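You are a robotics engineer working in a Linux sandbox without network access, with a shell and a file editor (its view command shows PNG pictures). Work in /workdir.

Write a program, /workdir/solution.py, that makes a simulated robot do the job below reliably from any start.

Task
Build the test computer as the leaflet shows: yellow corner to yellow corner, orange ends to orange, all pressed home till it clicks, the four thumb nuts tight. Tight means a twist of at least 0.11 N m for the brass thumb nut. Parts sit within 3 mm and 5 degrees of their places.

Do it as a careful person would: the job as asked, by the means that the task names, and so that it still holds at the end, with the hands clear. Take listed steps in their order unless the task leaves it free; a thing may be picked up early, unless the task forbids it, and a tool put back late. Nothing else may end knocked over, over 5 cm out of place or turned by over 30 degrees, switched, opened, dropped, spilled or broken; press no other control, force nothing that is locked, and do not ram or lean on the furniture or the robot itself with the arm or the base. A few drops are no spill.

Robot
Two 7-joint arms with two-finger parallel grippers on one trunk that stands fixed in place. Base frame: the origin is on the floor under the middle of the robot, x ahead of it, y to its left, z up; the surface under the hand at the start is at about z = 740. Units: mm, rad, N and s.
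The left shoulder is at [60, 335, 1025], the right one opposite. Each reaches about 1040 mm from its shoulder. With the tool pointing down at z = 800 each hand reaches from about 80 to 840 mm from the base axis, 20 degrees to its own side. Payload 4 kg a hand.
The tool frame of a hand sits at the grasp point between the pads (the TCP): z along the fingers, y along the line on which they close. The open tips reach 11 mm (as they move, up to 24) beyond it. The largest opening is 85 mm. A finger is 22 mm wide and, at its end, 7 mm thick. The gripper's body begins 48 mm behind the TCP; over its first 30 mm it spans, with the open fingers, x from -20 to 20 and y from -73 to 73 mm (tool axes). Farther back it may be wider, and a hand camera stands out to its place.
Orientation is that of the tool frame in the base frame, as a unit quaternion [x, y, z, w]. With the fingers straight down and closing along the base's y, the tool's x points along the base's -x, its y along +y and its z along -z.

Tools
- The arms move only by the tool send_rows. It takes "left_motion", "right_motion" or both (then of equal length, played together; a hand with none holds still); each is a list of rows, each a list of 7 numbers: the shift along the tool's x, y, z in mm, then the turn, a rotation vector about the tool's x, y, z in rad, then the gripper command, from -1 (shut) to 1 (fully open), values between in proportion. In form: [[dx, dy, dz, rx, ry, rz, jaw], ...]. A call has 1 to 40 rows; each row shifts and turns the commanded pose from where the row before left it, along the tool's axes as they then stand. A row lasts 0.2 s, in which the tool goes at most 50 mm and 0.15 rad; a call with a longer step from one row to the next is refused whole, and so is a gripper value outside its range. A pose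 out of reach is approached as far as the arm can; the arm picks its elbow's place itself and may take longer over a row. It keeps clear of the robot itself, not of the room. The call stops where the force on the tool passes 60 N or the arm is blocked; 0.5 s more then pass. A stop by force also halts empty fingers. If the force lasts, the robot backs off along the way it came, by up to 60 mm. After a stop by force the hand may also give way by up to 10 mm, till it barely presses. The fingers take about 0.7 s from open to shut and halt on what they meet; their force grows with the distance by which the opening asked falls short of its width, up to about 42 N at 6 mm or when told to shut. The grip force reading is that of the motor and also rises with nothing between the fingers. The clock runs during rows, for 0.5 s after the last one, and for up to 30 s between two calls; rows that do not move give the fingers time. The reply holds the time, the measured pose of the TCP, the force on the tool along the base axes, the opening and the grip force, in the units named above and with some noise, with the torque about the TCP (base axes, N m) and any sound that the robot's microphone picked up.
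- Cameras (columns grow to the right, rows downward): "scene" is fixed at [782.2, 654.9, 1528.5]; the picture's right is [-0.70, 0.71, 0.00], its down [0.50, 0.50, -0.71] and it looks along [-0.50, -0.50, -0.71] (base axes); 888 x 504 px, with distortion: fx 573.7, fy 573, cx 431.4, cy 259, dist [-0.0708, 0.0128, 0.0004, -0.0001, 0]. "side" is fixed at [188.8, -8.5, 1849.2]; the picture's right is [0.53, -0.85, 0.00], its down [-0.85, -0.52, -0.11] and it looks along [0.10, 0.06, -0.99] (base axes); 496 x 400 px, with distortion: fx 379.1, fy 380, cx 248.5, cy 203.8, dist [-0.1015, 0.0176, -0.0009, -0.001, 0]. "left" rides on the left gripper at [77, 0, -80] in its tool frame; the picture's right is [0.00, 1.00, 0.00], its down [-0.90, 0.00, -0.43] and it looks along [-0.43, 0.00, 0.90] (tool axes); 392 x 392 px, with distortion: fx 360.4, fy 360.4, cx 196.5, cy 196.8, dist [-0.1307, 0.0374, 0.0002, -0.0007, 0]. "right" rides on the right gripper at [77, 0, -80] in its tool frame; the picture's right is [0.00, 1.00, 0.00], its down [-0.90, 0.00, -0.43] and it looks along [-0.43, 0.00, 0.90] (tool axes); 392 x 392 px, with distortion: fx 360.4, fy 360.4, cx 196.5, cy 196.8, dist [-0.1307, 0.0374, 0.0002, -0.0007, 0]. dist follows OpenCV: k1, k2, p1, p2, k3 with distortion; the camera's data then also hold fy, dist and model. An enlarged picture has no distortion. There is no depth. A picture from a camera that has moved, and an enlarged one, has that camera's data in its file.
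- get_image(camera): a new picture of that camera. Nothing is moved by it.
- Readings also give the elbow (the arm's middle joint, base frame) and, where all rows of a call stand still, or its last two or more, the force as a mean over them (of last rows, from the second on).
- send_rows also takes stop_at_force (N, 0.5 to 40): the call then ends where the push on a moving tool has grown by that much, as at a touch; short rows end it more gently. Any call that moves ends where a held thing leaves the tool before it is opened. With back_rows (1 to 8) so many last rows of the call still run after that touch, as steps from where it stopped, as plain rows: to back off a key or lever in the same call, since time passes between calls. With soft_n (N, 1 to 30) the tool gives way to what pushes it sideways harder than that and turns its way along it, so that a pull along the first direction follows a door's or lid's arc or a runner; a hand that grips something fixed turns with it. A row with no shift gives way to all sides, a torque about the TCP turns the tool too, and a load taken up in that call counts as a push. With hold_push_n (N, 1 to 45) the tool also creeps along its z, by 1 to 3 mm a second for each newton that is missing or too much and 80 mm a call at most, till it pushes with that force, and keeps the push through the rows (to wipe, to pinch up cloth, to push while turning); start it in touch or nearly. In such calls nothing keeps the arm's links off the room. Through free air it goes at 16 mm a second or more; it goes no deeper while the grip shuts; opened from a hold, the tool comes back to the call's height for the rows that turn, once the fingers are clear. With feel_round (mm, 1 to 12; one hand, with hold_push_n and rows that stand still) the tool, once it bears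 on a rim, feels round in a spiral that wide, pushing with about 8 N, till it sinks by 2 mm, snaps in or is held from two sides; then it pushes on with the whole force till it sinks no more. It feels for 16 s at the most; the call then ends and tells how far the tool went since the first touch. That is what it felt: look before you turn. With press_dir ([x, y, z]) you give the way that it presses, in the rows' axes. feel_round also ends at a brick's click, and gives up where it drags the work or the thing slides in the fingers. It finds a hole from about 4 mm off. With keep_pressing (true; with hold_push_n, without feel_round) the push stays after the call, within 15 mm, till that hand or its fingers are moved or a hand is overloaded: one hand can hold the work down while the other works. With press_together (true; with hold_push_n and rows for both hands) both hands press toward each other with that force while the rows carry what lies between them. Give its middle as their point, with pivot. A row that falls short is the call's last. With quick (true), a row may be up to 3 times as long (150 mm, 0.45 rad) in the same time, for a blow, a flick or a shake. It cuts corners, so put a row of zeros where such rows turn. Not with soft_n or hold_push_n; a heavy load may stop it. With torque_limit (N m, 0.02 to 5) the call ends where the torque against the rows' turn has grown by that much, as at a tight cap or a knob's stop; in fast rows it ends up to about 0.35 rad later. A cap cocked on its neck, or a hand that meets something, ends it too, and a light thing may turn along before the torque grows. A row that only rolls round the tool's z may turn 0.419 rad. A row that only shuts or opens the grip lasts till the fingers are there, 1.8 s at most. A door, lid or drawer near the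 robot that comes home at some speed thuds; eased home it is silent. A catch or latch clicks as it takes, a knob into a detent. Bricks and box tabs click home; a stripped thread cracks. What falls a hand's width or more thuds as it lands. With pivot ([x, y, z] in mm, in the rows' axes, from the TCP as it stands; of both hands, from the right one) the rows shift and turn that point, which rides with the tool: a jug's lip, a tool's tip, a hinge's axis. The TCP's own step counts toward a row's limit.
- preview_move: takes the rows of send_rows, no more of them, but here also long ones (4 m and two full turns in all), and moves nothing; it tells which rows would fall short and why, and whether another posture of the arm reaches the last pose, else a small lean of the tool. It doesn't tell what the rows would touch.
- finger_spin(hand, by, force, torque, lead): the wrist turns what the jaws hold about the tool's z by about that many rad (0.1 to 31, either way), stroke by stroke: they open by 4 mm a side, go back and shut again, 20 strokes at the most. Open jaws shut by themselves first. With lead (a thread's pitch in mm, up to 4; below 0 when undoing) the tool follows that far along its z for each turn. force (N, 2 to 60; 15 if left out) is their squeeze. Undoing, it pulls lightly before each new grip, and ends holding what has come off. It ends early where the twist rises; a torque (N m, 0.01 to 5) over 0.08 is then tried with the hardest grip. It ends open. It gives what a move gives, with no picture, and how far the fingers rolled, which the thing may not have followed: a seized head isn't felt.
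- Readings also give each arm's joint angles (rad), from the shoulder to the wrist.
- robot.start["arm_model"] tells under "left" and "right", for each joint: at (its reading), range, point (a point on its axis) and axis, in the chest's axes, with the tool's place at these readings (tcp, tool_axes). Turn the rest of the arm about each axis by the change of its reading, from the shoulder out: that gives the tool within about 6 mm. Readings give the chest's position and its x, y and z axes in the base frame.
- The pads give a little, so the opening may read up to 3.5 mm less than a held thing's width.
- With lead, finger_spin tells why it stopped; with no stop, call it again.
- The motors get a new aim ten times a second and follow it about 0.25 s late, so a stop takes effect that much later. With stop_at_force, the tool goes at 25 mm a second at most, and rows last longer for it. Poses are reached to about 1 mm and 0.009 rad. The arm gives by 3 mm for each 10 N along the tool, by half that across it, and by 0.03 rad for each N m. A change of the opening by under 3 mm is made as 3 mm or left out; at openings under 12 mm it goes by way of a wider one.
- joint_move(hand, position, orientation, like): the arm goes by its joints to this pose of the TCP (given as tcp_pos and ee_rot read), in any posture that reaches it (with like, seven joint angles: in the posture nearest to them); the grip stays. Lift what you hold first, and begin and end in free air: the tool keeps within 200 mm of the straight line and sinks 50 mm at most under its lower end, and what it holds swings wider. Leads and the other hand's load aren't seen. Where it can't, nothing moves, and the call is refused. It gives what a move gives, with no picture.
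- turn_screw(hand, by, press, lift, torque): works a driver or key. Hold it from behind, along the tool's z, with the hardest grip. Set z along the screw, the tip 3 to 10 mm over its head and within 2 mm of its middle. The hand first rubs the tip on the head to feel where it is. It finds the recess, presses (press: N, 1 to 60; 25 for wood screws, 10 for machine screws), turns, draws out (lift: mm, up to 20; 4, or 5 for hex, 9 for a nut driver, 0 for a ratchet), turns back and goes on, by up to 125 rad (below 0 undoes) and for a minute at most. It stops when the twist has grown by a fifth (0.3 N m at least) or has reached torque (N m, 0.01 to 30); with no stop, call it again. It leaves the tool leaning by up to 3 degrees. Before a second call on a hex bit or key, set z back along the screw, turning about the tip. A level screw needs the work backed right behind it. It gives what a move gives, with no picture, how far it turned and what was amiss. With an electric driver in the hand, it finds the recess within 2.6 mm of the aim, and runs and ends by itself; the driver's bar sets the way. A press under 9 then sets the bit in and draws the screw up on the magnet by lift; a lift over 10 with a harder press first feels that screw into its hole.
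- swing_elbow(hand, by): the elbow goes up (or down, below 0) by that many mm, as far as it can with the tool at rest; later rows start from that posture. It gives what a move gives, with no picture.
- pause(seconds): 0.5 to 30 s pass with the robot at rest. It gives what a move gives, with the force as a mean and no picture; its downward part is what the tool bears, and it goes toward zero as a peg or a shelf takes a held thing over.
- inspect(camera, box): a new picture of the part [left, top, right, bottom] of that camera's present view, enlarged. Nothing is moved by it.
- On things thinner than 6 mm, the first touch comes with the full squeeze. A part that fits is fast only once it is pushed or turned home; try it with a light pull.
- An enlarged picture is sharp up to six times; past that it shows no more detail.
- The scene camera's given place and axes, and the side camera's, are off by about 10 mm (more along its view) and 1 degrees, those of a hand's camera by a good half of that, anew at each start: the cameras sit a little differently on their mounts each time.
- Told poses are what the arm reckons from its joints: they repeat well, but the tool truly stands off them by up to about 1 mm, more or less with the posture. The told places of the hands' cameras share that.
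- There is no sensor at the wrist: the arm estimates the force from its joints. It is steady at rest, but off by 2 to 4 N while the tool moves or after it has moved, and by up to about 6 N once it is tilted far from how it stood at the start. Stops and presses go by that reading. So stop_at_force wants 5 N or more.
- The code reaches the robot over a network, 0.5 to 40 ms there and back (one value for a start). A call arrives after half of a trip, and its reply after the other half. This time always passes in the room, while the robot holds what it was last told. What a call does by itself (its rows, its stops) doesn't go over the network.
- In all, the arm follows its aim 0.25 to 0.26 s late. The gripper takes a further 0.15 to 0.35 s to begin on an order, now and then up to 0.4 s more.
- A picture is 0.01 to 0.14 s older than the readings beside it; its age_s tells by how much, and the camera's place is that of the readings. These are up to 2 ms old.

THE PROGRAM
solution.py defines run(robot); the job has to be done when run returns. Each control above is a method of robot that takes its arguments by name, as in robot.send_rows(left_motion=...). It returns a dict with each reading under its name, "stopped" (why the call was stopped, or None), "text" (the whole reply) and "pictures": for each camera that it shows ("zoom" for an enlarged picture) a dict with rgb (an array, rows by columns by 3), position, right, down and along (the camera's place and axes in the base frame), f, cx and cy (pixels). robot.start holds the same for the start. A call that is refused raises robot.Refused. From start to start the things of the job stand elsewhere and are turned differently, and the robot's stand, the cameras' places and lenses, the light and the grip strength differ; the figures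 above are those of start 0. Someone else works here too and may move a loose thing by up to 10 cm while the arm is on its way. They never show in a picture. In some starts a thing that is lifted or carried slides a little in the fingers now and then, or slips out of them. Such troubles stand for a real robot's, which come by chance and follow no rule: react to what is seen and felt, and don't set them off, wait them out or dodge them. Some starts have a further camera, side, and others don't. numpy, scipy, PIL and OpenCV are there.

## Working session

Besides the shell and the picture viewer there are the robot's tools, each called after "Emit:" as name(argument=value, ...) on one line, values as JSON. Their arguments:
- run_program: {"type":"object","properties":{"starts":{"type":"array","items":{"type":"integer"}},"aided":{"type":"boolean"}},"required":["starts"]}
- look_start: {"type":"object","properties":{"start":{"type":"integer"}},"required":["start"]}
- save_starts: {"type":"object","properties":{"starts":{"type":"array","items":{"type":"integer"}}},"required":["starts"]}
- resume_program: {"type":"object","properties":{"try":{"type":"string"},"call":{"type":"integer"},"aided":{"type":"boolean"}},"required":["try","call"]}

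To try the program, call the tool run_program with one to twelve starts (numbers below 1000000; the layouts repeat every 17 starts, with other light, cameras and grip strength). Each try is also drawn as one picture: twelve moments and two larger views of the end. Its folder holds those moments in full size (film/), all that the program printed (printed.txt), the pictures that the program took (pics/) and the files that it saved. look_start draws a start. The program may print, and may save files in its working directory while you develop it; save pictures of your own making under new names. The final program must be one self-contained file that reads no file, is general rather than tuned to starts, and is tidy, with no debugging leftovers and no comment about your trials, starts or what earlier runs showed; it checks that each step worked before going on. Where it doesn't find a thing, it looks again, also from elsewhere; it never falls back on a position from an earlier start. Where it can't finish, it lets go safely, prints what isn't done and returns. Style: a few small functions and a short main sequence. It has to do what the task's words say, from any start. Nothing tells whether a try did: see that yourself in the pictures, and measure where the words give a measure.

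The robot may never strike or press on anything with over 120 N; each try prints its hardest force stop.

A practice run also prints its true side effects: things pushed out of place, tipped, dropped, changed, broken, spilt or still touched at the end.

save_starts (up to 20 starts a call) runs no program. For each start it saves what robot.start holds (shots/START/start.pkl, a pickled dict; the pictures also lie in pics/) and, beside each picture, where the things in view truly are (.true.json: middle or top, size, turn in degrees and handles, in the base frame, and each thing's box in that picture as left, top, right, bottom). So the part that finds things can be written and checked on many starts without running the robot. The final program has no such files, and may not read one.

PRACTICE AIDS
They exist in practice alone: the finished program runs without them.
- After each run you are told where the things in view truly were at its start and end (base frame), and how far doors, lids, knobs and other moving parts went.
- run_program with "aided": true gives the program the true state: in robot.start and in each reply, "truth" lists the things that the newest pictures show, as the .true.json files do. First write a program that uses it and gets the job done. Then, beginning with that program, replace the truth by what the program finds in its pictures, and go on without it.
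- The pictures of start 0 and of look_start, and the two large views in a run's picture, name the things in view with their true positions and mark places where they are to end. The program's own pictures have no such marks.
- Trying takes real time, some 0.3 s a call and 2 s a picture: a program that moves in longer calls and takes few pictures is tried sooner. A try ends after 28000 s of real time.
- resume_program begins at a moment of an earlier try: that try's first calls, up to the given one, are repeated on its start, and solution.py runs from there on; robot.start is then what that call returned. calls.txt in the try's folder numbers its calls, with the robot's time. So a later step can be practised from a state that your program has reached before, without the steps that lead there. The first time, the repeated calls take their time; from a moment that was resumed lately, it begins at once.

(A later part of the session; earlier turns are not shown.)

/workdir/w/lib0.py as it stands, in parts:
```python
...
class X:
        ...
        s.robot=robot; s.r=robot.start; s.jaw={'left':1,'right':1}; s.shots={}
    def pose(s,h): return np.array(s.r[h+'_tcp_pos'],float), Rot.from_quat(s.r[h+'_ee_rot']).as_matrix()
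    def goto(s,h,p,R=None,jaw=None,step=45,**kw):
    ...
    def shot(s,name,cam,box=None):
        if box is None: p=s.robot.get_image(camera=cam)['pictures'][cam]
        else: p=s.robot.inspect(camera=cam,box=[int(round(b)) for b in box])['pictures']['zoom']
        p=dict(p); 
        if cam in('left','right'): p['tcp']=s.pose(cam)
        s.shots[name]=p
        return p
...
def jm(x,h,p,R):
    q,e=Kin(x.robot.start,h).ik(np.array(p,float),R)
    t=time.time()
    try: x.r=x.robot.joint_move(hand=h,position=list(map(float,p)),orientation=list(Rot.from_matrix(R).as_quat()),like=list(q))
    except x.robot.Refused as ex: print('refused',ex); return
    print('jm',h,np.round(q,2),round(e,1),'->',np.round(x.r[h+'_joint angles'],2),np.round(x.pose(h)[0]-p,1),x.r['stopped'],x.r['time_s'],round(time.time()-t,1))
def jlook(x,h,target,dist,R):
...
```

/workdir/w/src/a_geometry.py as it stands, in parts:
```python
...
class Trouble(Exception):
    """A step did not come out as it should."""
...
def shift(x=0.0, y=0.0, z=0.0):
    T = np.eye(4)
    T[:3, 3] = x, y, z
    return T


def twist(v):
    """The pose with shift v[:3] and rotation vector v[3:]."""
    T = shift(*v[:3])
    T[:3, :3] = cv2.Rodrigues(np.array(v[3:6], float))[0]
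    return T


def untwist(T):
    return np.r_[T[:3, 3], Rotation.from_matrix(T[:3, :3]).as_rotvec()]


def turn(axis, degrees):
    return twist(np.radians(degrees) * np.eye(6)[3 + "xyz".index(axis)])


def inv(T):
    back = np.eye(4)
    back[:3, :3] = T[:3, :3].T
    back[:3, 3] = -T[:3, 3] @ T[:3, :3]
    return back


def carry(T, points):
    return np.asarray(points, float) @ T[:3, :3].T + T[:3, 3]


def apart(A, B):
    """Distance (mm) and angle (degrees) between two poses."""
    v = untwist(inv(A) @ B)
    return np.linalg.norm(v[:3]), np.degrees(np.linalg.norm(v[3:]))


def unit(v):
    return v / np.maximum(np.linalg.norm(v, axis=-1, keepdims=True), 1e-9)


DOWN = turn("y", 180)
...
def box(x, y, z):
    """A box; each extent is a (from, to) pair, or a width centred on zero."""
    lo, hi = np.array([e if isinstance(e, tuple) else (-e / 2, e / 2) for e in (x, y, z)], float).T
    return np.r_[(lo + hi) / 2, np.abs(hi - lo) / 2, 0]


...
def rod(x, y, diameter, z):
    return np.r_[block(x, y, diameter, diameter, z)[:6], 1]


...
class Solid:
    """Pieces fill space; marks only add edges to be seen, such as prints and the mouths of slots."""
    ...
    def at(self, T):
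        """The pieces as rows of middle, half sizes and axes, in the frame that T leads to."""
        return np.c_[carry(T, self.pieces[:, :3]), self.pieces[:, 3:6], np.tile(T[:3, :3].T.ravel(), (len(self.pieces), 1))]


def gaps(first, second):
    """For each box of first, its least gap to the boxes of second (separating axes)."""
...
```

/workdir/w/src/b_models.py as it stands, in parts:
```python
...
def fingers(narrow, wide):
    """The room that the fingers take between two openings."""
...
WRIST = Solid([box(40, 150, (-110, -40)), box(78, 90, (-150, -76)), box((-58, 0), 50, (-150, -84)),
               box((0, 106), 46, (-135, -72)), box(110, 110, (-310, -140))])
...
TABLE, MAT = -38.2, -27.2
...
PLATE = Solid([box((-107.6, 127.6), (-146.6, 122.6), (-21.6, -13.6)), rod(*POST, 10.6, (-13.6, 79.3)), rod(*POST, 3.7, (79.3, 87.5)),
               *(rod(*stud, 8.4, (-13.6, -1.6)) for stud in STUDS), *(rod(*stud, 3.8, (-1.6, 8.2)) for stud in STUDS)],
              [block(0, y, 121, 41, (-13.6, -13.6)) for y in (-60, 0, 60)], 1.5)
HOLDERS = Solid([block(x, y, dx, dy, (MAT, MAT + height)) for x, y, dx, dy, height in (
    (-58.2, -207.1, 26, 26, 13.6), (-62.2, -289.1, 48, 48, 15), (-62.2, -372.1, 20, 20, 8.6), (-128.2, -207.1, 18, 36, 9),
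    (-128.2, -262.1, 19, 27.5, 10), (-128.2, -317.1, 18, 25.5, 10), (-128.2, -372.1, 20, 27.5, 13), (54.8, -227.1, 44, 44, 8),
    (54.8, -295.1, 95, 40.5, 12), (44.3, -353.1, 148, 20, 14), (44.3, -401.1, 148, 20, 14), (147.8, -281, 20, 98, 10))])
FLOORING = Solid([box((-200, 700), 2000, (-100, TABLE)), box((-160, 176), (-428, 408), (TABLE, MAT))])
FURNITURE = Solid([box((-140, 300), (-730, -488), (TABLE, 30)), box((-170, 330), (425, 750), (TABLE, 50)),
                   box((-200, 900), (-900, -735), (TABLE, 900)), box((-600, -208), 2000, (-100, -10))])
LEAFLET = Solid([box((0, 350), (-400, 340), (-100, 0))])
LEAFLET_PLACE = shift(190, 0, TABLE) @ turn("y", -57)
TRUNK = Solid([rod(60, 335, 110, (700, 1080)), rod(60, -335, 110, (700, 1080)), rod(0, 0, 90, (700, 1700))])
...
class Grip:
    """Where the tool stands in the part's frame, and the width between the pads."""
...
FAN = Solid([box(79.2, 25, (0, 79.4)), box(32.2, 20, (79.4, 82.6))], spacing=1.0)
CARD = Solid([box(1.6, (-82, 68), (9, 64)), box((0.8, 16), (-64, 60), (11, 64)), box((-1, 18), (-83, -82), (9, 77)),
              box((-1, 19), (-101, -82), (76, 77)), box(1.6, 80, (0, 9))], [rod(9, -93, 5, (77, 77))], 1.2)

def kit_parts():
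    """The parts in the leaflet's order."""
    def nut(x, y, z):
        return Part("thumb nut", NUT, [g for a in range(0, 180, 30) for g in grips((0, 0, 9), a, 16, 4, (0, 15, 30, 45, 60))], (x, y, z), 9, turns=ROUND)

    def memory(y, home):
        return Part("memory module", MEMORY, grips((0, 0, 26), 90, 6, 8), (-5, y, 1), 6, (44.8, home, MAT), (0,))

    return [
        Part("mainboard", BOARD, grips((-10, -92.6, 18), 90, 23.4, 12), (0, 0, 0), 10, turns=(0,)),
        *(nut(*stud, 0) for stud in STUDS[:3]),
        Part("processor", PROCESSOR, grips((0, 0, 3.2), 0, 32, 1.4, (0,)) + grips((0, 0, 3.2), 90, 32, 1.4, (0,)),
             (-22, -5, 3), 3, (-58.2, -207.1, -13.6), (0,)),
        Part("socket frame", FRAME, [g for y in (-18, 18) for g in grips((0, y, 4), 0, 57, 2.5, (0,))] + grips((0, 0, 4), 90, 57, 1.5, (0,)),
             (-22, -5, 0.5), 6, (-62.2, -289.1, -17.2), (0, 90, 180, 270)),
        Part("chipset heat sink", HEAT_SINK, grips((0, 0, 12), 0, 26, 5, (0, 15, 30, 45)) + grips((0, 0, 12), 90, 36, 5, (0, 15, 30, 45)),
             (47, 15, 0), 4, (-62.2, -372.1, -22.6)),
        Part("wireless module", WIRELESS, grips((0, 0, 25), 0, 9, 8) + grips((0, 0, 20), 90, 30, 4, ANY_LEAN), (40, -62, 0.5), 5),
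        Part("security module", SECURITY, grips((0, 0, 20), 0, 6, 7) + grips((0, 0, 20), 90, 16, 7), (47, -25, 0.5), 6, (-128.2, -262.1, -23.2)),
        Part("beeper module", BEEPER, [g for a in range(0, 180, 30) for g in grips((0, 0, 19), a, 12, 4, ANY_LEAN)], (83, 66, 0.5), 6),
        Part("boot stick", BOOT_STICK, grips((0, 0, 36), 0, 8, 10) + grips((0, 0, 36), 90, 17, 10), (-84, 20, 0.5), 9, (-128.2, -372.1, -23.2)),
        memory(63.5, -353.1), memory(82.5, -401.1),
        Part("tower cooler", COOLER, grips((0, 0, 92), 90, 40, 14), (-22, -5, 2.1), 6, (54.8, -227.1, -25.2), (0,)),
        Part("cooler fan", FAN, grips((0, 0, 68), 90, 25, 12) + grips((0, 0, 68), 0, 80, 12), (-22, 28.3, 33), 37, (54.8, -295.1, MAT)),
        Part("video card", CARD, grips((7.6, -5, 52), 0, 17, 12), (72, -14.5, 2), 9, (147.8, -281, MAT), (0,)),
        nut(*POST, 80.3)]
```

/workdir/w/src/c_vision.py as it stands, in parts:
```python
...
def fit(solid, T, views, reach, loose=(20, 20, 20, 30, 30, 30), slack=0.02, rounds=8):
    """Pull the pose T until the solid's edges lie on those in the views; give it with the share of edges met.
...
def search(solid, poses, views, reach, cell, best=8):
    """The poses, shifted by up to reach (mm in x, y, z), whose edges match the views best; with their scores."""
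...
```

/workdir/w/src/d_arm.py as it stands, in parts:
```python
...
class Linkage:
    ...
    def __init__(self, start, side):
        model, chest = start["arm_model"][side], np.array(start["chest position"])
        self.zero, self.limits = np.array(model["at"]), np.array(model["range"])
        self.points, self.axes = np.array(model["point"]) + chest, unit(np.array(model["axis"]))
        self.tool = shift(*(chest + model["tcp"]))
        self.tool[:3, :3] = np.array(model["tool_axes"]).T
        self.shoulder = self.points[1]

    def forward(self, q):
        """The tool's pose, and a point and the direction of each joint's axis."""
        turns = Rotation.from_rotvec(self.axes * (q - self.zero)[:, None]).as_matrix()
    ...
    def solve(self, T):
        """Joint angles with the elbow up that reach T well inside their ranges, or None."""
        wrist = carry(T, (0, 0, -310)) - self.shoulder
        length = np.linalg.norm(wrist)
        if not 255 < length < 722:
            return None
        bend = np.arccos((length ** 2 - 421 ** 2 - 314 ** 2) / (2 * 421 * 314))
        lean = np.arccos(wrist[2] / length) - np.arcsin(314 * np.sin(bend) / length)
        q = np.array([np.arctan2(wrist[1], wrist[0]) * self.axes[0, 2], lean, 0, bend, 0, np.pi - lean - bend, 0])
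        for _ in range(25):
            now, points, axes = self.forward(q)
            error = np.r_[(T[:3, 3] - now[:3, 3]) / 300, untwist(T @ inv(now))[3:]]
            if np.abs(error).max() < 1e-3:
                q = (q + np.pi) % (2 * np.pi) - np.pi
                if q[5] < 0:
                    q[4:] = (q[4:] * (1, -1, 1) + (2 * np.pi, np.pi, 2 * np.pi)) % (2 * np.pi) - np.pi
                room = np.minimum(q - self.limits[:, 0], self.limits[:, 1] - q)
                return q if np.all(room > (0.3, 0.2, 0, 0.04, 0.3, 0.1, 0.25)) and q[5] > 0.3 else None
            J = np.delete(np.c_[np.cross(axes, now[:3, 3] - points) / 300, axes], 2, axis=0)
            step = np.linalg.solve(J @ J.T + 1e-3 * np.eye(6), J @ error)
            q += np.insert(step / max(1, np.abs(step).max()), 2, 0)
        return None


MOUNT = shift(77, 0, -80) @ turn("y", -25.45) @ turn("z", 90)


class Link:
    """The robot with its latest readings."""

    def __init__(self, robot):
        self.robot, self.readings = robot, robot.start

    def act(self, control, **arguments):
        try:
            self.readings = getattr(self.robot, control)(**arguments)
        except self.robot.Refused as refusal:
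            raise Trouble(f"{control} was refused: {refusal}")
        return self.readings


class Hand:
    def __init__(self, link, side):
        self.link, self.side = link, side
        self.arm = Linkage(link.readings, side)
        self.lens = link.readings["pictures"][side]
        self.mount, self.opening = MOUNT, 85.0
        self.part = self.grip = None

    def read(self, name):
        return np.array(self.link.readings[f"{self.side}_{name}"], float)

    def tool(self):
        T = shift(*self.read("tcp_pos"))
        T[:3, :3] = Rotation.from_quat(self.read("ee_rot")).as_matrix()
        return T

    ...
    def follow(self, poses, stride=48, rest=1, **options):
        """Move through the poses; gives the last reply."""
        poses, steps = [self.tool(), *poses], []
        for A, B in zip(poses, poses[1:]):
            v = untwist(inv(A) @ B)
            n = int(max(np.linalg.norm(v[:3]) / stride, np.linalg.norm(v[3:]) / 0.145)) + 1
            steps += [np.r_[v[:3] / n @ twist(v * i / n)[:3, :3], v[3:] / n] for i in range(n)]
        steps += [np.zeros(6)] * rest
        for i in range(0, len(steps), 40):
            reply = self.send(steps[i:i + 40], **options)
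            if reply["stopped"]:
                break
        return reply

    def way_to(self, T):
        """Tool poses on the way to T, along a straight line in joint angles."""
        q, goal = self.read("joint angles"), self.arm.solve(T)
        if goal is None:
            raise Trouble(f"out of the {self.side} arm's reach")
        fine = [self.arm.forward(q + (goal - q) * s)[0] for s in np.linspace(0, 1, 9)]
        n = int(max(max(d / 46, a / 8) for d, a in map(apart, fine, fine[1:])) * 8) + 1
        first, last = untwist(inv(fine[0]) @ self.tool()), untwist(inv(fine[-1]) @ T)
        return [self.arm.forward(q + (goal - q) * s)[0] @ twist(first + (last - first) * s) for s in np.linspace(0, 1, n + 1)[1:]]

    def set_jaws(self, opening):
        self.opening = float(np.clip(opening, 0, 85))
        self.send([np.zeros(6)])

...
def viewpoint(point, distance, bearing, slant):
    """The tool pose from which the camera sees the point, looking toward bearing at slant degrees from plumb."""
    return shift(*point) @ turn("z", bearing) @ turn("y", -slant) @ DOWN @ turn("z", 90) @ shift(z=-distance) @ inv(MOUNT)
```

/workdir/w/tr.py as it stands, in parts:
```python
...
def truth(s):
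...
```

```bash
cd /workdir; cat w/tools.py w/e3.py w/t5.py w/t7.py w/tr.py; python3 -c "
import sys; sys.path.insert(0,'w')
from tr import truth
for s in (13,):
    for t in truth(s): print(t)
"
```

```text
import glob,pickle,sys,os,re,time
import numpy as np
for _f in sorted(glob.glob('/workdir/w/src/[a-y]_*.py')): exec(compile(open(_f).read(),_f,'exec'))
from PIL import Image,ImageDraw
from scipy.optimize import least_squares
np.set_printoptions(precision=2,suppress=True,linewidth=200)
def load(run): return pickle.load(open(glob.glob(f'/workdir/runs/{run}')[0]+'/shots.pkl','rb'))
def mkview(p,mount=None,screens=()):
    v=View(p,p['tool']@(p['mount'] if mount is None else mount),screens); v.tool=p['tool']; return v
def mont(ims,cols,out='/workdir/w/a.png',names=None,scale=1):
    w=max(i.shape[1] for i in ims);h=max(i.shape[0] for i in ims)
    W=Image.new('RGB',(w*cols,h*((len(ims)+cols-1)//cols)))
    for k,i in enumerate(ims):
        im=Image.fromarray(np.ascontiguousarray(i))
        if names: ImageDraw.Draw(im).text((3,3),names[k],fill=(255,0,255))
        W.paste(im,((k%cols)*w,(k//cols)*h))
    if scale!=1: W=W.resize((int(W.width*scale),int(W.height*scale)),Image.LANCZOS)
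    W.save(out)
def overlay(v,things,k=1,gain=1):
    im=cv2.resize(np.clip(v.rgb.astype(float)*gain,0,255).astype(np.uint8),None,fx=k,fy=k,interpolation=cv2.INTER_CUBIC)
    for j,(s,T) in enumerate(things):
        for u in v.trace(s,T,v.visible_edges(s,T))[1]:
            x,y=np.round((u+.5)*k-.5).astype(int); im[y:y+1+(k>1),x:x+1+(k>1)]=[(255,0,255),(0,255,0),(0,255,255)][j%3]
    return im
def ortho(views,T,ar,br,res,tick=10,gain=1):
    "plane z=0 of frame T; image columns = frame x (ar), rows = frame y (br)"
    a=np.arange(*ar,res);b=np.arange(*br,res);A,B=np.meshgrid(a,b);P=carry(T,np.stack([A,B,A*0],-1))
    im=np.zeros(A.shape+(3,),np.uint8);best=np.full(A.shape,-1e9)
    for v in views:
        u=v.project(P);q=np.where(v.inside(u,1),-np.abs(u-v.size/2).max(-1),-2e9);m=q>best
        im[m]=sample(np.clip(v.rgb*float(gain),0,255).astype(np.uint8),u)[m];best=np.maximum(best,q)
    im=Image.fromarray(im);d=ImageDraw.Draw(im)
    xs=np.arange(np.ceil(ar[0]/tick)*tick,ar[1],tick);ys=np.arange(np.ceil(br[0]/tick)*tick,br[1],tick)
    for x in xs:
        d.text(((x-ar[0])/res-6,1),'%g'%x,fill=(255,255,0))
        for y in ys: d.rectangle([(x-ar[0])/res,(y-br[0])/res]*2,fill=(255,0,255)); d.point([((x-ar[0])/res+i,(y-br[0])/res+j) for i,j in((1,0),(-1,0),(0,1),(0,-1))],fill=(255,0,255))
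    for y in ys: d.text((1,(y-br[0])/res-5),'%g'%y,fill=(255,255,0))
    return np.array(im)
def refine(solid,groups,fixed=(),reaches=(1.5,1,.7,.5,.4,.3,.25,.2,.2),sig=1.0,freeT=True,sigT=(3,.02),flat=True):
    """groups: list of [T, views]; refine piece params (lo/hi faces) and per-group poses. returns solid, sd"""
    P=solid.drawn.copy();n=len(P);npc=len(solid.pieces);P0=P.copy()
    # params per piece: centre(3), half(3)
    for reach in reaches:
        s=Solid(P[:npc],P[npc:],solid.spacing)
        N=6*n+6*len(groups);H=np.zeros((N,N));g=np.zeros(N)
        for gi,(T,views) in enumerate(groups):
            for v in views:
                rows=v.visible_edges(s,T)
                if len(rows)<3: continue
                pts,px,nr=v.trace(s,T,rows);pc=s.drawn[rows[:,0].astype(int)]
                rows=rows.copy();rows[:,1:4]=(carry(inv(T),pts)-pc[:,:3])/np.maximum(pc[:,3:6],1e-6)
                ray=carry(inv(v.pose),pts);sc=v.f/ray[:,2].mean();win=max(reach*sc,1.5)
                miss,d=v.nearest_edges(px,nr,win)
                pull=np.c_[nr,-(nr*ray[:,:2]).sum(1)/ray[:,2]]*v.f/ray[:,2:]@v.pose[:3,:3].T@T[:3,:3]
                J=np.zeros((len(pts),N));k=rows[:,0].astype(int);ar=np.arange(len(pts))
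                for a in range(3):
                    J[ar,6*k+a]=pull[:,a]
                    J[ar,6*k+3+np.where((P[k,6]>0)&(a==1),0,a)]+=pull[:,a]*rows[:,1+a]
                J[:,6*n+6*gi:6*n+6*gi+6]=np.c_[pull,np.cross(carry(inv(T),pts),pull)]
                w=d**2/(1+(2*miss/win)**2)**2/win**2
                H+=J.T@(J*w[:,None]);g+=J.T@(w*miss)
        pr=np.full((n,6),sig**-2.)
        for k in fixed:
            if isinstance(k,tuple): pr[k[0],list(k[1:])]=1e8
            else: pr[k]=1e8
        pr[:,3:][P0[:,3:6]==0]=1e8;pr[P0[:,6]>0,4]=1e8
        pt=np.tile(np.repeat(np.array(sigT)**-2.,3),len(groups))*(1 if freeT else 1e9)
        H+=np.diag(np.r_[pr.ravel(),pt]);dP=(P-P0)[:,:6];dP[P0[:,6]>0,4]=0;g[:6*n]-=(pr*dP).ravel()
        x=np.linalg.solve(H,g)
        P[:,:6]+=x[:6*n].reshape(n,6);P[:,3:6]=np.where(P0[:,3:6]==0,0,np.abs(P[:,3:6]));r=P[:,6]>0;P[r,4]=P[r,3]
        for gi,G in enumerate(groups): G[0]=G[0]@twist(x[6*n+6*gi:][:6])
    sd=np.sqrt(np.diag(np.linalg.inv(H)))[:6*n].reshape(n,6)
    return Solid(P[:npc],P[npc:],solid.spacing),sd
def show(s,sd=None,names=None):
    for k,p in enumerate(s.drawn):
        print('%2d %-8s %s c(%.2f, %.2f) size(%.2f, %.2f) z(%.2f, %.2f)'%(k,names[k] if names else '','rod' if p[6] else 'box',p[0],p[1],2*p[3],2*p[4],p[2]-p[5],p[2]+p[5]),'' if sd is None else 'sd %.2f'%sd[k,:5].max())
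def stations(S,prefix,mount=None):
    ks=[k for k in S if re.match(prefix,k)];st=sorted({k.rsplit('_',1)[0] for k in ks})
    return {s:[mkview(S[k],mount) for k in ks if k.rsplit('_',1)[0]==s] for s in st}
DEG=np.array([1,1,1,57.2958,57.2958,57.2958])
def survey(run,side='right'):
    S=load(run);M=pickle.load(open('/workdir/w/mm.pkl','rb'))[run,side,85]
    return S,M
def sv(run,name,side='right'):
    S,M=survey(run,side);return {k:mkview(p,M) for k,p in S.items() if k.split('_')[0]==name}
def run(robot):
    from tr import truth
    link=Link(robot); L,R=Hand(link,'left'),Hand(link,'right')
    for s in (-1,1): keep(f'fingright_85_{s}',R,R.look(carry(R.tool(),(4,s*45,-6)),26))
    dgo(L, shift(450,480,1080)@turn('z',90)@DOWN)
    c=np.array((450,-190,770))+OFFSET
    for b,s in ((20,0),(15,45),(100,35),(200,10),(270,45),(330,45)):
        if dgo(R,viewpoint(c,400,b,s)): keep(f'all_{b}_{s}_0',R,R.look(c,190))
    save()
exec(open('/workdir/w/tools.py').read())
def tipz(w): return np.sqrt(57.49**2-(w/2-5.6)**2)-33
F=turn('x',90)   # solid frame: x = tool x, y = tool z, z = -tool y
def fingers(w):
    t=tipz(w);P=[]
    for s in(-1,1):
        a,b,c=s*w/2,s*(w/2+1.5),s*(w/2+6.5)
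        P+=[box(22,(t-37.5,t-5),(a,b)),box(22,(t-37.5,t-5),(b,c)),box(12,(t-5.1,t),(a,c)),rod(6,t-5,10,(a,c)),rod(-6,t-5,10,(a,c))]
    return Solid(P,spacing=.5)
dr,npc,_,_=pickle.load(open('w/board.pkl','rb'));B=Solid(dr[:npc],dr[npc:],1.0)
deg=np.array([1,1,1,57.3,57.3,57.3])
ims=[];MM={}
for run in('009_start16','009_start33','009_start50','009_start0','009_start13'):
  S=load(run)
  for side in('left','right'):
    for w in(85,60):
        ps=[S[f'fing{side}_{w}_{s}'] for s in(-1,1)];vs=[View(p,np.eye(4)) for p in ps];s=fingers(ps[0]['width']);t0=time.time()
        T=inv(MOUNT)@F
        for depth,reach,cell in((24,12,.8),(4,2,.4)):
            c=search(s,[shift(z=d)@T for d in np.linspace(-depth,depth,25)],vs,(reach,reach,0),cell,3);T=c[0][0]
        T,sc=max((fit(s,c[0],vs,1.0,(10,10,10,2,2,2),rounds=16,slack=.001) for c in c),key=lambda r:r[1])
        M=F@inv(T);MM[run,side,w]=M
        print(run,side,w,ps[0]['width'],untwist(inv(MOUNT)@M)*deg,round(sc,2),round(time.time()-t0,2))
    st=stations(S,'mb'+side[0].upper(),M)
    if not st: continue
    Ts=[]
    for k,v in st.items():
        T=shift(458,185,766.6)
        c=search(B,[shift(*(d*v[0].pose[:3,2]))@T for d in range(-4,5,2)],v,(4,4,0),0.7,2)
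        best=max((fit(B,c[0],v,1.2,(5,5,5,1,1,1),rounds=12) for c in c),key=lambda r:r[1]);Ts.append(best[0])
        print('   ',k,untwist(inv(T)@best[0])*deg,round(best[1],2))
    def res(x):
        return np.concatenate([untwist(inv(shift(458,185,766.6)@twist(x[6:]))@v[0].pose@twist(x[:6])@inv(v[0].pose)@T)*[1,1,1,300,300,300] for T,v in zip(Ts,st.values())])
    r=least_squares(res,np.zeros(12));print('  corr',r.x*np.tile(deg,2),'rms',np.sqrt((r.fun.reshape(-1,6)**2).mean(0)))
pickle.dump(MM,open('w/mm.pkl','wb'))
exec(open('/workdir/w/tools.py').read())
OFF={'009_start0':0,'009_start13':-100}
def model(name,P,K,at,runs=('009_start0','009_start13'),fixed=(),sig=1.5,reaches=(2,1.5,1,1,.7,.7,.5,.4,.3),sp=.4,gain=1.3,n=6):
    s=Solid(list(P.values()),list(K.values()),sp);G=[]
    for run in runs:
        for nm in name.split(): 
            G+=[[shift(0,OFF[run],0)@at,[v]] for v in sv(run,nm).values()]
    s,sd=refine(s,G,fixed=fixed,sig=sig,reaches=reaches,sigT=(.05,.0003))
    print(name,np.mean([untwist(inv(at)@g[0])*DEG for g in G[:5]],0));show(s,sd,list(P)+list(K))
    return [overlay(g[1][0],[(s,g[0])],1,gain) for g in G[:n]]
if __name__=='__main__':
  ims=[]
  ims+=model('processor',dict(sub=box(40,40,(764.8,766.2)),lid=box(32,32,(766.2,769.6)),ped=box(26,26,(751,764.8))),{},shift(340,-90,0))
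  ims+=model('socketframe',dict(fr=box(57,57,(761,767.8)),ped=box(48,48,(751,761))),dict(w=box(33,33,(767.8,767.8))),shift(336,-172,0),fixed=[(0,2,5),(2,2)])
  ims+=model('securitymodule',dict(b=box(6,16,(761.5,783)),h=box(18,26,(751,761))),{},shift(270,-145,0))
  ims+=model('bootstick',dict(b=box(8,17,(764,802)),h=box(19,26,(751,763))),{},shift(270,-255,0))
  ims+=model('chipsetheatsink',dict(b=box(26,36,(760,774)),h=box(16,16,(751,760))),{},shift(336,-255,0),runs=('009_start13',))
  mont(ims,6,scale=.85)
import json,glob,sys
def truth(s):
    th={}
    for c in ['scene','side','left','right']:
        try: d=json.load(open(f'/workdir/shots/{s}/pics/000_{c}.true.json'))
        except: continue
        for t in d['things']:
            th[(t['name'],tuple(t['centre']))]=t
    return [th[k] for k in sorted(th)]
{'name': 'beeper module', 'centre': [257.0, -422.0, 745.0], 'size': [12.0, 12.0, 24.0], 'yaw': -91.0, 'tilt': 71, 'foot_top_z': [735.0, 754.0]}
{'name': 'boot stick', 'centre': [270.0, -355.0, 778.0], 'size': [17.0, 8.0, 47.0], 'yaw': -90.0, 'tilt': 0, 'foot_top_z': [755.0, 802.0]}
{'name': 'brass thumb nut', 'centre': [240.0, 366.0, 758.0], 'size': [16.0, 16.0, 14.0], 'yaw': 1.0, 'tilt': 0, 'foot_top_z': [751.0, 765.0]}
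{'name': 'brass thumb nut', 'centre': [256.0, 276.0, 758.0], 'size': [16.0, 16.0, 14.0], 'yaw': 178.0, 'tilt': 0, 'foot_top_z': [751.0, 765.0]}
{'name': 'brass thumb nut', 'centre': [268.0, 132.0, 758.0], 'size': [16.0, 16.0, 14.0], 'yaw': 78.0, 'tilt': 0, 'foot_top_z': [751.0, 765.0]}
{'name': 'brass thumb nut', 'centre': [297.0, 281.0, 758.0], 'size': [16.0, 16.0, 14.0], 'yaw': -134.0, 'tilt': 0, 'foot_top_z': [751.0, 765.0]}
{'name': 'chipset heat sink', 'centre': [336.0, -355.0, 765.0], 'size': [36.0, 26.0, 18.0], 'yaw': -90.0, 'tilt': 0, 'foot_top_z': [756.0, 774.0]}
{'name': 'cooler fan', 'centre': [453.0, -278.0, 792.0], 'size': [25.0, 80.0, 83.0], 'yaw': -90.0, 'tilt': 0, 'foot_top_z': [751.0, 834.0], 'box': [289, 27, 354, 128]}
{'name': 'green mainboard', 'centre': [458.0, 285.0, 782.0], 'size': [210.0, 190.0, 34.0], 'yaw': -90.0, 'tilt': 0, 'foot_top_z': [765.0, 799.0]}
{'name': 'processor', 'centre': [340.0, -190.0, 767.0], 'size': [40.0, 40.0, 5.0], 'yaw': -90.0, 'tilt': 0, 'foot_top_z': [765.0, 770.0]}
{'name': 'security module', 'centre': [270.0, -245.0, 769.0], 'size': [16.0, 6.0, 28.0], 'yaw': -90.0, 'tilt': 0, 'foot_top_z': [755.0, 783.0]}
{'name': 'socket frame', 'centre': [336.0, -272.0, 764.0], 'size': [57.0, 57.0, 7.0], 'yaw': -90.0, 'tilt': 0, 'foot_top_z': [761.0, 768.0]}
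{'name': 'tower cooler', 'centre': [453.0, -195.0, 808.0], 'size': [69.0, 92.0, 110.0], 'yaw': -90.0, 'tilt': 0, 'foot_top_z': [753.0, 863.0], 'box': [350, 24, 399, 141]}
{'name': 'white memory module', 'centre': [443.0, -384.0, 769.0], 'size': [6.0, 133.0, 35.0], 'yaw': -90.0, 'tilt': 3, 'foot_top_z': [751.0, 787.0], 'box': [196, -7, 205, 132]}
{'name': 'white memory module', 'centre': [443.0, -336.0, 769.0], 'size': [6.0, 133.0, 35.0], 'yaw': -90.0, 'tilt': 3, 'foot_top_z': [751.0, 787.0], 'box': [242, -7, 261, 132]}
{'name': 'wireless module', 'centre': [226.0, -408.0, 752.0], 'size': [30.0, 9.0, 33.0], 'yaw': -122.0, 'tilt': 106, 'foot_top_z': [740.0, 763.0]}
```

View /workdir/start0/pics/000_scene.png

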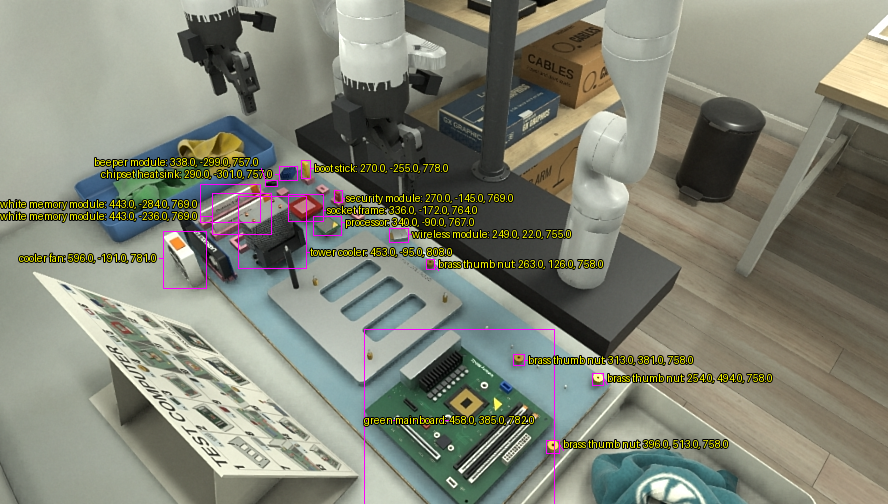

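```bash
cd /workdir; python3 - <<'EOF'
import re
p='w/src/b_models.py'; s=open(p).read()
old=s[s.index('CARD = Solid('):s.index('def kit_parts')]
s=s.replace(old,'''CARD = Solid([box(1.6, (-88.6, 60.5), (8, 66.5)), box((0.8, 16.3), (-71.1, 51.1), (14.9, 65)), box((-1.6, 18.4), (-88.6, -87.6), (8.5, 77.2)),
              box((-1.6, 18.4), (-109.2, -87.6), (76.2, 77.2)), box(1.6, 80, (0, 8))], [rod(9.1, -101.6, 5.7, (77.2, 77.2))], 1.2)


''')
s=s.replace('(147.8, -281, 20, 98, 10)','(147.5, -274.2, 17, 96, 9.5)').replace('(147.8, -281, MAT)','(147.5, -274.2, MAT)')
open(p,'w').write(s)
EOF
cat > w/src/e_bench.py <<'EOF'


# ---------------------------------------------------------------- the bench and the ways across it

class Bench:
    """What is known so far: the frame of the seated board, the parts and the hands."""

    def __init__(self, robot):
        self.link = Link(robot)
        self.hands = [Hand(self.link, side) for side in ("left", "right")]
        self.parts, self.frame = kit_parts(), None
        self.board = self.parts[0]

    def other(self, hand):
        return self.hands[hand is self.hands[0]]

    def things(self, *without):
        """Solids with their poses: the furnishings and the parts that lie or sit somewhere."""
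        known = [(TRUNK, np.eye(4))] + [(p.solid, p.pose) for p in self.parts if p.pose is not None and p not in without]
        if self.frame is None:
            return known + [(UNSEEN, np.eye(4))]
        return known + [(s, self.frame) for s in (PLATE, HOLDERS, FLOORING, FURNITURE)] + [(LEAFLET, self.frame @ LEAFLET_PLACE)]

    def obstacles(self, *without):
        return np.vstack([solid.at(T) for solid, T in self.things(*without)])

    def goal(self, part, degrees=0):
        return (self.board.pose if self.board.seated else self.frame) @ part.seat @ turn("z", degrees)

    def screens(self, hand, point, radius, *without):
        """The pieces of known things that may hide a ball round the point from the hand's camera."""
        eye, near = (hand.tool() @ hand.mount)[:3, 3], []
        carried = [(solid, h.tool() @ T) for h in self.hands for solid, T in h.load(h.part not in without)]
        for solid, T in self.things(*without) + carried:
            start, end = carry(inv(T), [eye, point])
            line = np.linspace(start, end, 12)[:, None]
            away = np.linalg.norm(np.maximum(np.abs(line - solid.pieces[:, :3]) - solid.pieces[:, 3:6], 0), axis=2)
            close = (away < np.linspace(10, radius + 10, 12)[:, None]).any(0)
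            if close.any() and solid not in (FLOORING, FURNITURE, UNSEEN, WRIST):
                near.append((Solid(solid.pieces[close]), T))
        return near

    def look(self, hand, point, radius, *without):
        return hand.look(point, radius, self.screens(hand, point, radius * 1.4, *without))


def room(hand, T, obstacles, load, q=None):
    """The least gap round the load and the arm with the tool at T; below zero if out of reach."""
    gap = min(gaps(solid.at(T @ place), obstacles).min() - 6 * (solid is WRIST) for solid, place in load)
    if gap > -1:
        q = hand.arm.solve(T) if q is None else q
        gap = -99 if q is None else min(gap, gaps(hand.arm.limbs(q), obstacles[3:]).min() - 10)
    return gap


def line(A, B, step=15):
    v = untwist(inv(A) @ B)
    return [A @ twist(v * s) for s in np.linspace(0, 1, int(max(np.linalg.norm(v[:3]), 150 * np.linalg.norm(v[3:])) / step) + 2)[1:]]


def route(bench, hand, T):
    """Tool poses that lead to T, up and over whatever is in between."""
    other, start, load = bench.other(hand), hand.tool(), hand.load()
    obstacles = np.vstack([bench.obstacles(), other.boxes()])
    q = hand.read("joint angles")
    ends = min(room(hand, start, obstacles, load, q), room(hand, T, obstacles, load), 10) - 1
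    low = min(start[2, 3], T[2, 3])
    for level in low + np.arange(0, 360, 40):
        A, B = (hand.arm.raised(P, max(level - P[2, 3], 0)) for P in (start, T))
        qa, qb = q if level <= start[2, 3] else hand.arm.solve(A), hand.arm.solve(B)
        if qa is None or qb is None:
            continue
        across = hand.arm.sweep(A, qa, B, qb)
        needs = [min(10 + min(apart(P, start)[0], apart(P, T)[0]) / 6, 25) + ends - 10 for P, _ in across]
        if all(room(hand, P, obstacles, load, angles) > need for (P, angles), need in zip(across, needs)) and \
                all(room(hand, P, obstacles, load, qa) > ends for P in line(start, A)) and \
                all(room(hand, P, obstacles, load, qb) > ends for P in line(B, T)):
            return [A, *(P for P, _ in across), T]
    return None


def travel(bench, hand, T):
    """Bring the tool to T through free air, with the other arm out of the way."""
    other = bench.other(hand)
    if hand.arm.solve(T) is None:
        raise Trouble(f"out of the {hand.side} arm's reach")
    for _ in range(3):
        if apart(hand.tool(), T)[0] > 100:
            hand.lift_elbow()
        way = route(bench, hand, T)
        if way is None and apart(other.tool(), other.arm.rest)[0] > 20:
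            other.follow(route(bench, other, other.arm.rest) or [])
            way = route(bench, hand, T)
        if way is None:
            raise Trouble(f"no free way for the {hand.side} arm")
        hand.follow(way)
        distance, angle = apart(hand.tool(), T)
        if distance < 3 and angle < 2:
            return
    raise Trouble(f"the {hand.side} arm did not arrive")
EOF
python3 - <<'EOF'
p='/workdir/w/src/d_arm.py'; s=open(p).read()
s=s.replace('''        self.shoulder = self.points[1]
''','''        self.shoulder = self.points[1]
        outward = np.sign(self.shoulder[1])
        self.rest = shift(*self.shoulder + (290, 170 * outward, 60)) @ turn("z", -60 * outward) @ DOWN
''')
s=s.replace('''        return None


MOUNT''','''        return None

    def limbs(self, q):
        """The upper arm and the forearm as boxes."""
        _, points, axes = self.forward(q)
        rows = []
        for A, B, hinge in ((points[1], points[3], axes[1]), (points[3], points[5], axes[3])):
            along = unit(B - A)
            across = unit(np.cross(along, hinge))
            rows.append(np.r_[(A + B) / 2, 48, 68, np.linalg.norm(B - A) / 2 + 45, across, np.cross(along, across), along])
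        return np.array(rows)

    def raised(self, T, height):
        """The pose that much higher, drawn in as far as the arm's length asks."""
        wrist = carry(T, (0, 0, -310)) + (0, 0, height) - self.shoulder
        excess = np.linalg.norm(wrist[:2]) - np.sqrt(max(715 ** 2 - wrist[2] ** 2, 0))
        return shift(*-unit(wrist[:2]) * np.clip(excess, 0, height), height) @ T

    def sweep(self, A, qa, B, qb):
        """Tool poses with their joint angles from A to B, along a straight line in joint angles."""
        fine = [self.forward(qa + (qb - qa) * s)[0] for s in np.linspace(0, 1, 9)]
        n = int(max(max(d / 45, a / 7.8) for d, a in map(apart, fine, fine[1:])) * 8) + 1
        first, last = untwist(inv(fine[0]) @ A), untwist(inv(fine[-1]) @ B)
        return [(self.forward(qa + (qb - qa) * s)[0] @ twist(first + (last - first) * s), qa + (qb - qa) * s) for s in np.linspace(0, 1, n + 1)[1:]]


MOUNT''')
a=s.index('    def way_to'); b=s.index('    def set_jaws')
s=s[:a]+'''    def lift_elbow(self):
        if abs(self.read("joint angles")[2]) > 0.5:
            self.link.act("swing_elbow", hand=self.side, by=300)

    def load(self, with_part=True):
        """The solids that ride with the tool, with their poses in its frame."""
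        width = round(float(self.read("width")))
        return [(fingers(width, width), np.eye(4)), (WRIST, np.eye(4))] + ([(self.part.solid, self.held)] if self.part and with_part else [])

    def boxes(self):
        return np.vstack([self.arm.limbs(self.read("joint angles")), *(solid.at(self.tool() @ T) for solid, T in self.load())])

'''+s[b:]
s=s.replace("self.part = self.grip = None","self.part = self.grip = self.held = None")
s=s.replace('''            v = untwist(inv(A) @ B)
            n = int(max(np.linalg.norm(v[:3]) / stride, np.linalg.norm(v[3:]) / 0.145)) + 1
''','''            v = untwist(inv(A) @ B)
            n = int(np.ceil(max(np.linalg.norm(v[:3]) / stride, np.linalg.norm(v[3:]) / 0.145) - 1e-4))
''')
s=s.replace("steps += [np.zeros(6)] * rest\n","steps += [np.zeros(6)] * max(rest, not steps)\n")
open(p,'w').write(s)
p='/workdir/w/src/b_models.py'; s=open(p).read()
s=s.replace('TRUNK = ','UNSEEN = Solid([box((200, 1200), 3000, (700, 900))])\nTRUNK = ')
open(p,'w').write(s)
EOF
cat > w/dev.py <<'EOF'


import pickle, time, os, sys, glob, traceback
SHOTS = {}
LOG = open('log.txt', 'w')
DEG = np.array([1, 1, 1, 57.2958, 57.2958, 57.2958])
CALLS = [0]
CLOCK = [0.0]
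def note(*a):
    with np.printoptions(precision=2, suppress=True, linewidth=220):
        print('[%d %.0f]' % (CALLS[0], CLOCK[0]), *[round(float(x), 2) if isinstance(x, (float, np.floating)) else x for x in a], file=LOG, flush=True)
def dv(T): return untwist(T) * DEG
def keep(name, hand, view, **more):
    SHOTS[name] = dict(rgb=view.rgb, f=view.f, cx=view.centre[0] + .5, cy=view.centre[1] + .5, tool=view.tool, side=hand.side, width=float(hand.read('width')), mount=hand.mount, **more)
    return view
def save():
    pickle.dump(SHOTS, open('shots.pkl', 'wb'))
START = int(os.getcwd().split('start')[-1].split('_')[0]) if 'start' in os.getcwd() else 0
LAYOUT = START % 17
OFFSET = np.array({0:(0,0),3:(0,0),11:(0,0),4:(0,-150),5:(0,-150),6:(0,-150),15:(0,-150),16:(0,-200),9:(150,-350),12:(150,-450)}.get(LAYOUT,(0,-100))+(0,))
sys.path.insert(0,'/workdir/w')
class Spy:
    def __init__(self, robot, start=None):
        self._r, self.start, self.Refused = robot, start or robot.start, robot.Refused
    def __getattr__(self, name):
        f = getattr(self._r, name)
        def call(**k):
            CALLS[0] += 1
            r = f(**k)
            CLOCK[0] = r.get('time_s', CLOCK[0])
            if name not in ('inspect', 'get_image'):
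                side = k.get('hand') or ('left' if 'left_motion' in k else 'right')
                opts = {a: b for a, b in k.items() if 'motion' not in a}
                rows = k.get(side + '_motion', ())
                extra = [l for l in r['text'].split('\n') if l.strip() and not l.startswith(('left_', 'right_', 'time_s', 'chest'))]
                print('[%d %.1f]' % (CALLS[0], CLOCK[0]), name, side[0], len(rows), opts or '', r[side + '_tcp_pos'], 'F', r[side + '_ft_force'], 'M', r[side + '_torque'], 'w', r[side + '_width'], r[side + '_grip_force'], 'q', r[side + '_joint angles'], *extra, file=RAW, flush=True)
            return r
        return call
RAW = open('raw.txt', 'w')
def checkpoint(bench, label=''):
    st = dict(label=label, calls=CALLS[0], start=bench.link.robot.start, frame=bench.frame, time=bench.link.readings['time_s'],
              parts=[{k: v for k, v in vars(p).items() if k in ('pose', 'seated', 'sure', 'placed')} for p in bench.parts],
              hands=[dict(mount=h.mount, opening=h.opening, held=h.held, grip=h.grip and vars(h.grip), part=h.part and bench.parts.index(h.part)) for h in bench.hands])
    st['start'] = {k: ({c: {a: (b if a != 'rgb' else np.zeros(b.shape[:2] + (0,))) for a, b in p.items()} for c, p in v.items()} if k == 'pictures' else v) for k, v in st['start'].items()}
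    bench.link.act('pause', seconds=0.5)
    st['calls'], st['time'] = CALLS[0], bench.link.readings['time_s']
    pickle.dump(st, open('state_%d_%.2f.pkl' % (CALLS[0], st['time']), 'wb'))
    note('CHECKPOINT', label, 'call', CALLS[0])
def open_bench(robot):
    t = robot.start['time_s']
    if t < 1:
        return Bench(Spy(robot)), False
    found = sorted(glob.glob('/workdir/runs/*_start%d*/state_*.pkl' % START), key=lambda f: (round(abs(float(f.split('_')[-1][:-4]) - t), 1), -os.path.getmtime(f)))
    st = pickle.load(open(found[0], 'rb'))
    note('resumed', found[0], t)
    bench = Bench(Spy(robot, st['start']))
    bench.link.readings, bench.frame, CALLS[0] = robot.start, st['frame'], st['calls']
    for p, d in zip(bench.parts, st['parts']): vars(p).update(d)
    for h, d in zip(bench.hands, st['hands']):
        vars(h).update(d); h.part = None if d['part'] is None else bench.parts[d['part']]
        if d['grip']: h.grip = Grip.__new__(Grip); vars(h.grip).update(d['grip'])
    return bench, True
EOF
cat > w/off.py <<'EOF'
exec(open('/workdir/w/tools.py').read())
class Fake:
    class Refused(Exception): pass
    def __init__(self,s): self.start=pickle.load(open(f'/workdir/shots/{s}/start.pkl','rb'))
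def offset(s): return np.array({0:(0,0),3:(0,0),11:(0,0),4:(0,-150),5:(0,-150),6:(0,-150),15:(0,-150),16:(0,-200),9:(150,-350),12:(150,-450)}.get(s%17,(0,-100))+(0,))
EOF
python3 - <<'EOF'
exec(open('/workdir/w/off.py').read())
b=Bench(Fake(13)); b.frame=shift(398.2,17.1,778.2)
for h in b.hands:
    print(h.side,h.arm.solve(h.arm.rest),h.arm.limits.T, h.arm.points)
    t=time.time(); w=route(b,h,h.arm.rest); print(len(w),time.time()-t)
print(b.link.readings.keys())
EOF
```

```text
left [-0.54  0.07  0.    1.66 -0.    1.41 -1.55] [[-3.05 -2.2  -3.05  0.03 -3.05 -2.04 -3.05]
 [ 3.05  2.2   3.05  2.53  3.05  2.04  3.05]] [[  59.8  329.9  896.4]
 [  61.7  334.9 1024.8]
 [ 144.6  309.8 1216.6]
 [ 221.2  273.8 1409.4]
 [ 374.7  136.3 1377.4]
 [ 454.6   68.8 1360.7]
 [ 454.6   68.7 1193.2]]
41 0.06575298309326172
right [-0.54  0.07  0.    1.66 -0.    1.41 -1.55] [[-3.05 -2.2  -3.05  0.03 -3.05 -2.04 -3.05]
 [ 3.05  2.2   3.05  2.53  3.05  2.04  3.05]] [[  59.8 -330.1  896.4]
 [  62.4 -334.8 1024.8]
 [ 138.6 -300.  1217.9]
 [ 214.1 -254.1 1408.9]
 [ 402.2 -337.1 1374.3]
 [ 496.8 -381.9 1357.7]
 [ 497.1 -381.8 1190.2]]
11 0.012903928756713867
dict_keys(['stopped', 'text', 'time_s', 'left_tcp_pos', 'left_ee_rot', 'left_ft_force', 'left_torque', 'left_width', 'left_grip_force', 'left_joint angles', 'left_elbow', 'right_tcp_pos', 'right_ee_rot', 'right_ft_force', 'right_torque', 'right_width', 'right_grip_force', 'right_joint angles', 'right_elbow', 'chest position', 'chest axes', 'pictures', 'arm_model'])
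```

```bash
cd /workdir; python3 - <<'EOF'
p='/workdir/w/src/d_arm.py'; s=open(p).read()
s=s.replace('''        outward = np.sign(self.shoulder[1])
        self.rest = shift(*self.shoulder + (290, 170 * outward, 60)) @ turn("z", -60 * outward) @ DOWN
''','')
s=s.replace('''    def lift_elbow(self):''','''    def resting_place(self):
        return self.arm.forward(np.array([-0.4, 0.05, 0, 1.65, 0, 1.44, np.clip(self.read("joint angles")[6], -2.5, 2.5)]))[0]

    def lift_elbow(self):''')
open(p,'w').write(s)
p='/workdir/w/src/e_bench.py'; s=open(p).read()
s=s.replace('''        if way is None and apart(other.tool(), other.arm.rest)[0] > 20:
            other.follow(route(bench, other, other.arm.rest) or [])
''','''        if way is None:
            other.follow(route(bench, other, other.resting_place()) or [])
''')
open(p,'w').write(s)
EOF
cat > w/src/f_find.py <<'EOF'


# ---------------------------------------------------------------- finding things

def calibrate(bench, hand):
    """Learn how the camera sits on the gripper from the look of its own open fingers."""
    hand.set_jaws(85)
    views = [hand.look(carry(hand.tool(), (4, side * 45, -6)), 26) for side in (-1, 1)]
    for view in views:
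        view.pose = np.eye(4)
    found = [(inv(MOUNT) @ PAD_AXES, 0)]
    for depth, reach, cell in ((24, 12, 0.8), (4, 2, 0.4)):
        poses = [shift(z=d) @ found[0][0] for d in np.linspace(-depth, depth, 25)]
        found = search(OPEN_PADS, poses, views, (reach, reach, 0), cell, 3)
    T, score = max((fit(OPEN_PADS, T, views, 1, (10, 10, 10, 2, 2, 2), 0.001, 16) for T, _ in found), key=lambda r: r[1])
    hand.mount = PAD_AXES @ inv(T)
    return score


def visit(bench, hand, point, distance, bearings, slants):
    """Take the camera to a viewpoint that it can reach, the nearest of those named first."""
    obstacles, load, q = bench.obstacles(), hand.load(), hand.read("joint angles")
    options = []
    for rank, slant in enumerate(slants):
        for bearing in bearings:
            T = viewpoint(point, distance, bearing, slant)
            angles = hand.arm.solve(T)
            if angles is not None:
                options.append((np.abs(angles - q).max() + rank, bearing, T, angles))
    for _, bearing, T, angles in sorted(options, key=lambda o: o[0]):
        if room(hand, T, obstacles, load, angles) > 12:
            travel(bench, hand, T)
            return bearing
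    raise Trouble(f"no viewpoint for the {hand.side} camera")
EOF
cat > w/src/g_plan.py <<'EOF'


# ---------------------------------------------------------------- choosing grips

def access(hand, pose, grip, obstacles):
    """The opening with which the hand can take or leave a part at that pose, and what the tightness costs."""
    T = pose @ grip.pose
    if room(hand, T, obstacles, [(fingers(grip.width, grip.width), np.eye(4)), (WRIST, np.eye(4))]) < 0.5:
        return None
    if hand.arm.solve(shift(z=40) @ T) is None or hand.arm.solve(T @ shift(z=-40)) is None:
        return None
    best = None
    for play in (7, 4.5, 3, 2):
        opening = min(grip.width + 2 * play, 85)
        load = [(fingers(grip.width, opening), np.eye(4)), (WRIST, np.eye(4))]
        gap = min(room(hand, T @ shift(z=-back), obstacles, load, hand.arm.solve(T)) for back in (0, 20, 45))
        cost = 3 / max(gap, 0.01) + 12 / max(opening - grip.width, 0.1)
        if gap > 0.5 and (best is None or cost < best[1]):
            best = opening, cost
    return best


def slant(T):
    return np.degrees(np.arccos(np.clip(-T[2, 2], -1, 1)))


def choose(bench, part, hands=None):
    obstacles, options = bench.obstacles(part), []
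    for hand in hands or bench.hands:
        for grip in part.grips:
            take = access(hand, part.pose, grip, obstacles)
            for degrees in part.turns if take else ():
                goal = bench.goal(part, degrees)
                leave = access(hand, goal, grip, obstacles)
                if leave:
                    cost = grip.cost + take[1] + leave[1] + (slant(part.pose @ grip.pose) / 40) ** 2 + (slant(goal @ grip.pose) / 20) ** 2
                    cost += np.abs(hand.arm.solve(goal @ grip.pose) - hand.arm.solve(part.pose @ grip.pose)).max() / 5
                    options.append((cost, hand, grip, take[0], degrees, leave[0]))
    return sorted(options, key=lambda o: o[0])
EOF
cat >> w/off.py <<'EOF'
def demo(s):
    b=Bench(Fake(s)); b.frame=shift(*(np.array((398.2,117.1,778.2))+offset(s)))
    for p in b.parts:
        if p.home is not None: p.pose=b.frame@p.home
    b.board.pose=b.frame@shift(59.8,267.9,-11.6)
    return b
EOF
python3 - <<'EOF'
exec(open('/workdir/w/off.py').read())
b=demo(13)
for p in b.parts:
    if p.name=='thumb nut': p.pose=shift(268,132,751)
    if p.name=='wireless module': p.pose=b.frame@shift(-128.2,-207.1,-23.2)
    if p.name=='beeper module': p.pose=b.frame@shift(-128.2,-317.1,-23.2)
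    t=time.time(); o=choose(b,p)
    print(p.name,len(o),round(time.time()-t,2))
    for c,h,g,a,d,l in o[:2]: print('    ',round(c,2),h.side,g.width,untwist(g.pose)*DEG,a,d,l)
    p.pose=b.goal(p); p.seated=True
EOF
```

```text
mainboard 9 0.53
     2.22 right 23.4 [-10.   -92.6   30.17   0.   180.     0.  ] 37.4 0 37.4
     2.32 left 23.4 [-10.   -92.6   30.17 180.     0.     0.  ] 37.4 0 37.4
thumb nut 96 3.77
     3.92 right 16 [ -0.     0.    29.44   0.   180.     0.  ] 30 330 30
     3.92 right 16 [ -0.     0.    29.44 180.     0.     0.  ] 30 330 30
thumb nut 312 8.61
     3.19 right 16 [ -0.     0.    29.44 180.     0.     0.  ] 30 60 30
     3.2 right 16 [ -0.     0.    29.44  46.59 173.87  -0.  ] 30 270 30
thumb nut 140 4.82
     3.08 right 16 [ -0.     0.    29.44  46.59 173.87  -0.  ] 30 330 30
     3.08 right 16 [ -0.     0.    29.44 173.87 -46.59   0.  ] 30 330 30
processor 2 0.1
     4.48 right 32 [ -0.     0.    25.34   0.   180.     0.  ] 46 0 46
     4.49 left 32 [ -0.     0.    25.34   0.   180.     0.  ] 46 0 46
socket frame 0 0.06
chipset heat sink 2 0.53
     5.29 right 36 [   4.69    0.     29.52 -178.46   -0.     23.49] 50 0 45.0
     5.49 right 36 [   4.69    0.     29.52 -178.46   -0.     23.49] 50 180 45.0
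wireless module 24 1.16
     2.51 left 9 [  -0.      0.     41.48  127.28 -127.28    0.  ] 23 0 23
     2.51 left 9 [ -0.     0.    41.48 127.28 127.28  -0.  ] 23 0 23
security module 15 0.83
     2.84 left 6 [ -0.     0.    37.43 127.28 127.28  -0.  ] 20 0 20
     2.84 left 6 [  -0.      0.     37.43  127.28 -127.28    0.  ] 20 0 20
beeper module 70 2.97
     2.56 left 12 [  -0.      0.     39.49  127.28 -127.28    0.  ] 26 0 26
     2.75 left 12 [  -0.     -0.     39.49 -155.88  -90.     -0.  ] 26 0 26
boot stick 14 0.59
     2.99 right 17 [   3.73    0.     49.93 -178.46   -0.     23.49] 31 0 31
     3.05 left 8 [  -0.      3.74   49.97  119.27 -119.27   15.7 ] 22 0 22
memory module 0 0.01
memory module 0 0.06
tower cooler 11 0.51
     2.15 right 40 [ -0.     0.   100.66 180.     0.     0.  ] 54 0 54
     2.24 left 40 [ -0.     0.   100.66 180.     0.     0.  ] 54 0 54
cooler fan 4 0.66
     6.43 right 80 [  -0.      0.     69.06  127.28 -127.28    0.  ] 85 0 85
     6.43 right 80 [ -0.     0.    69.06 127.28 127.28  -0.  ] 85 0 85
video card 0 0.3
thumb nut 188 5.69
     2.94 right 16 [ -0.     0.    29.44   0.   180.     0.  ] 30 0 30
     2.94 right 16 [ -0.     0.    29.44 180.     0.     0.  ] 30 0 30
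```

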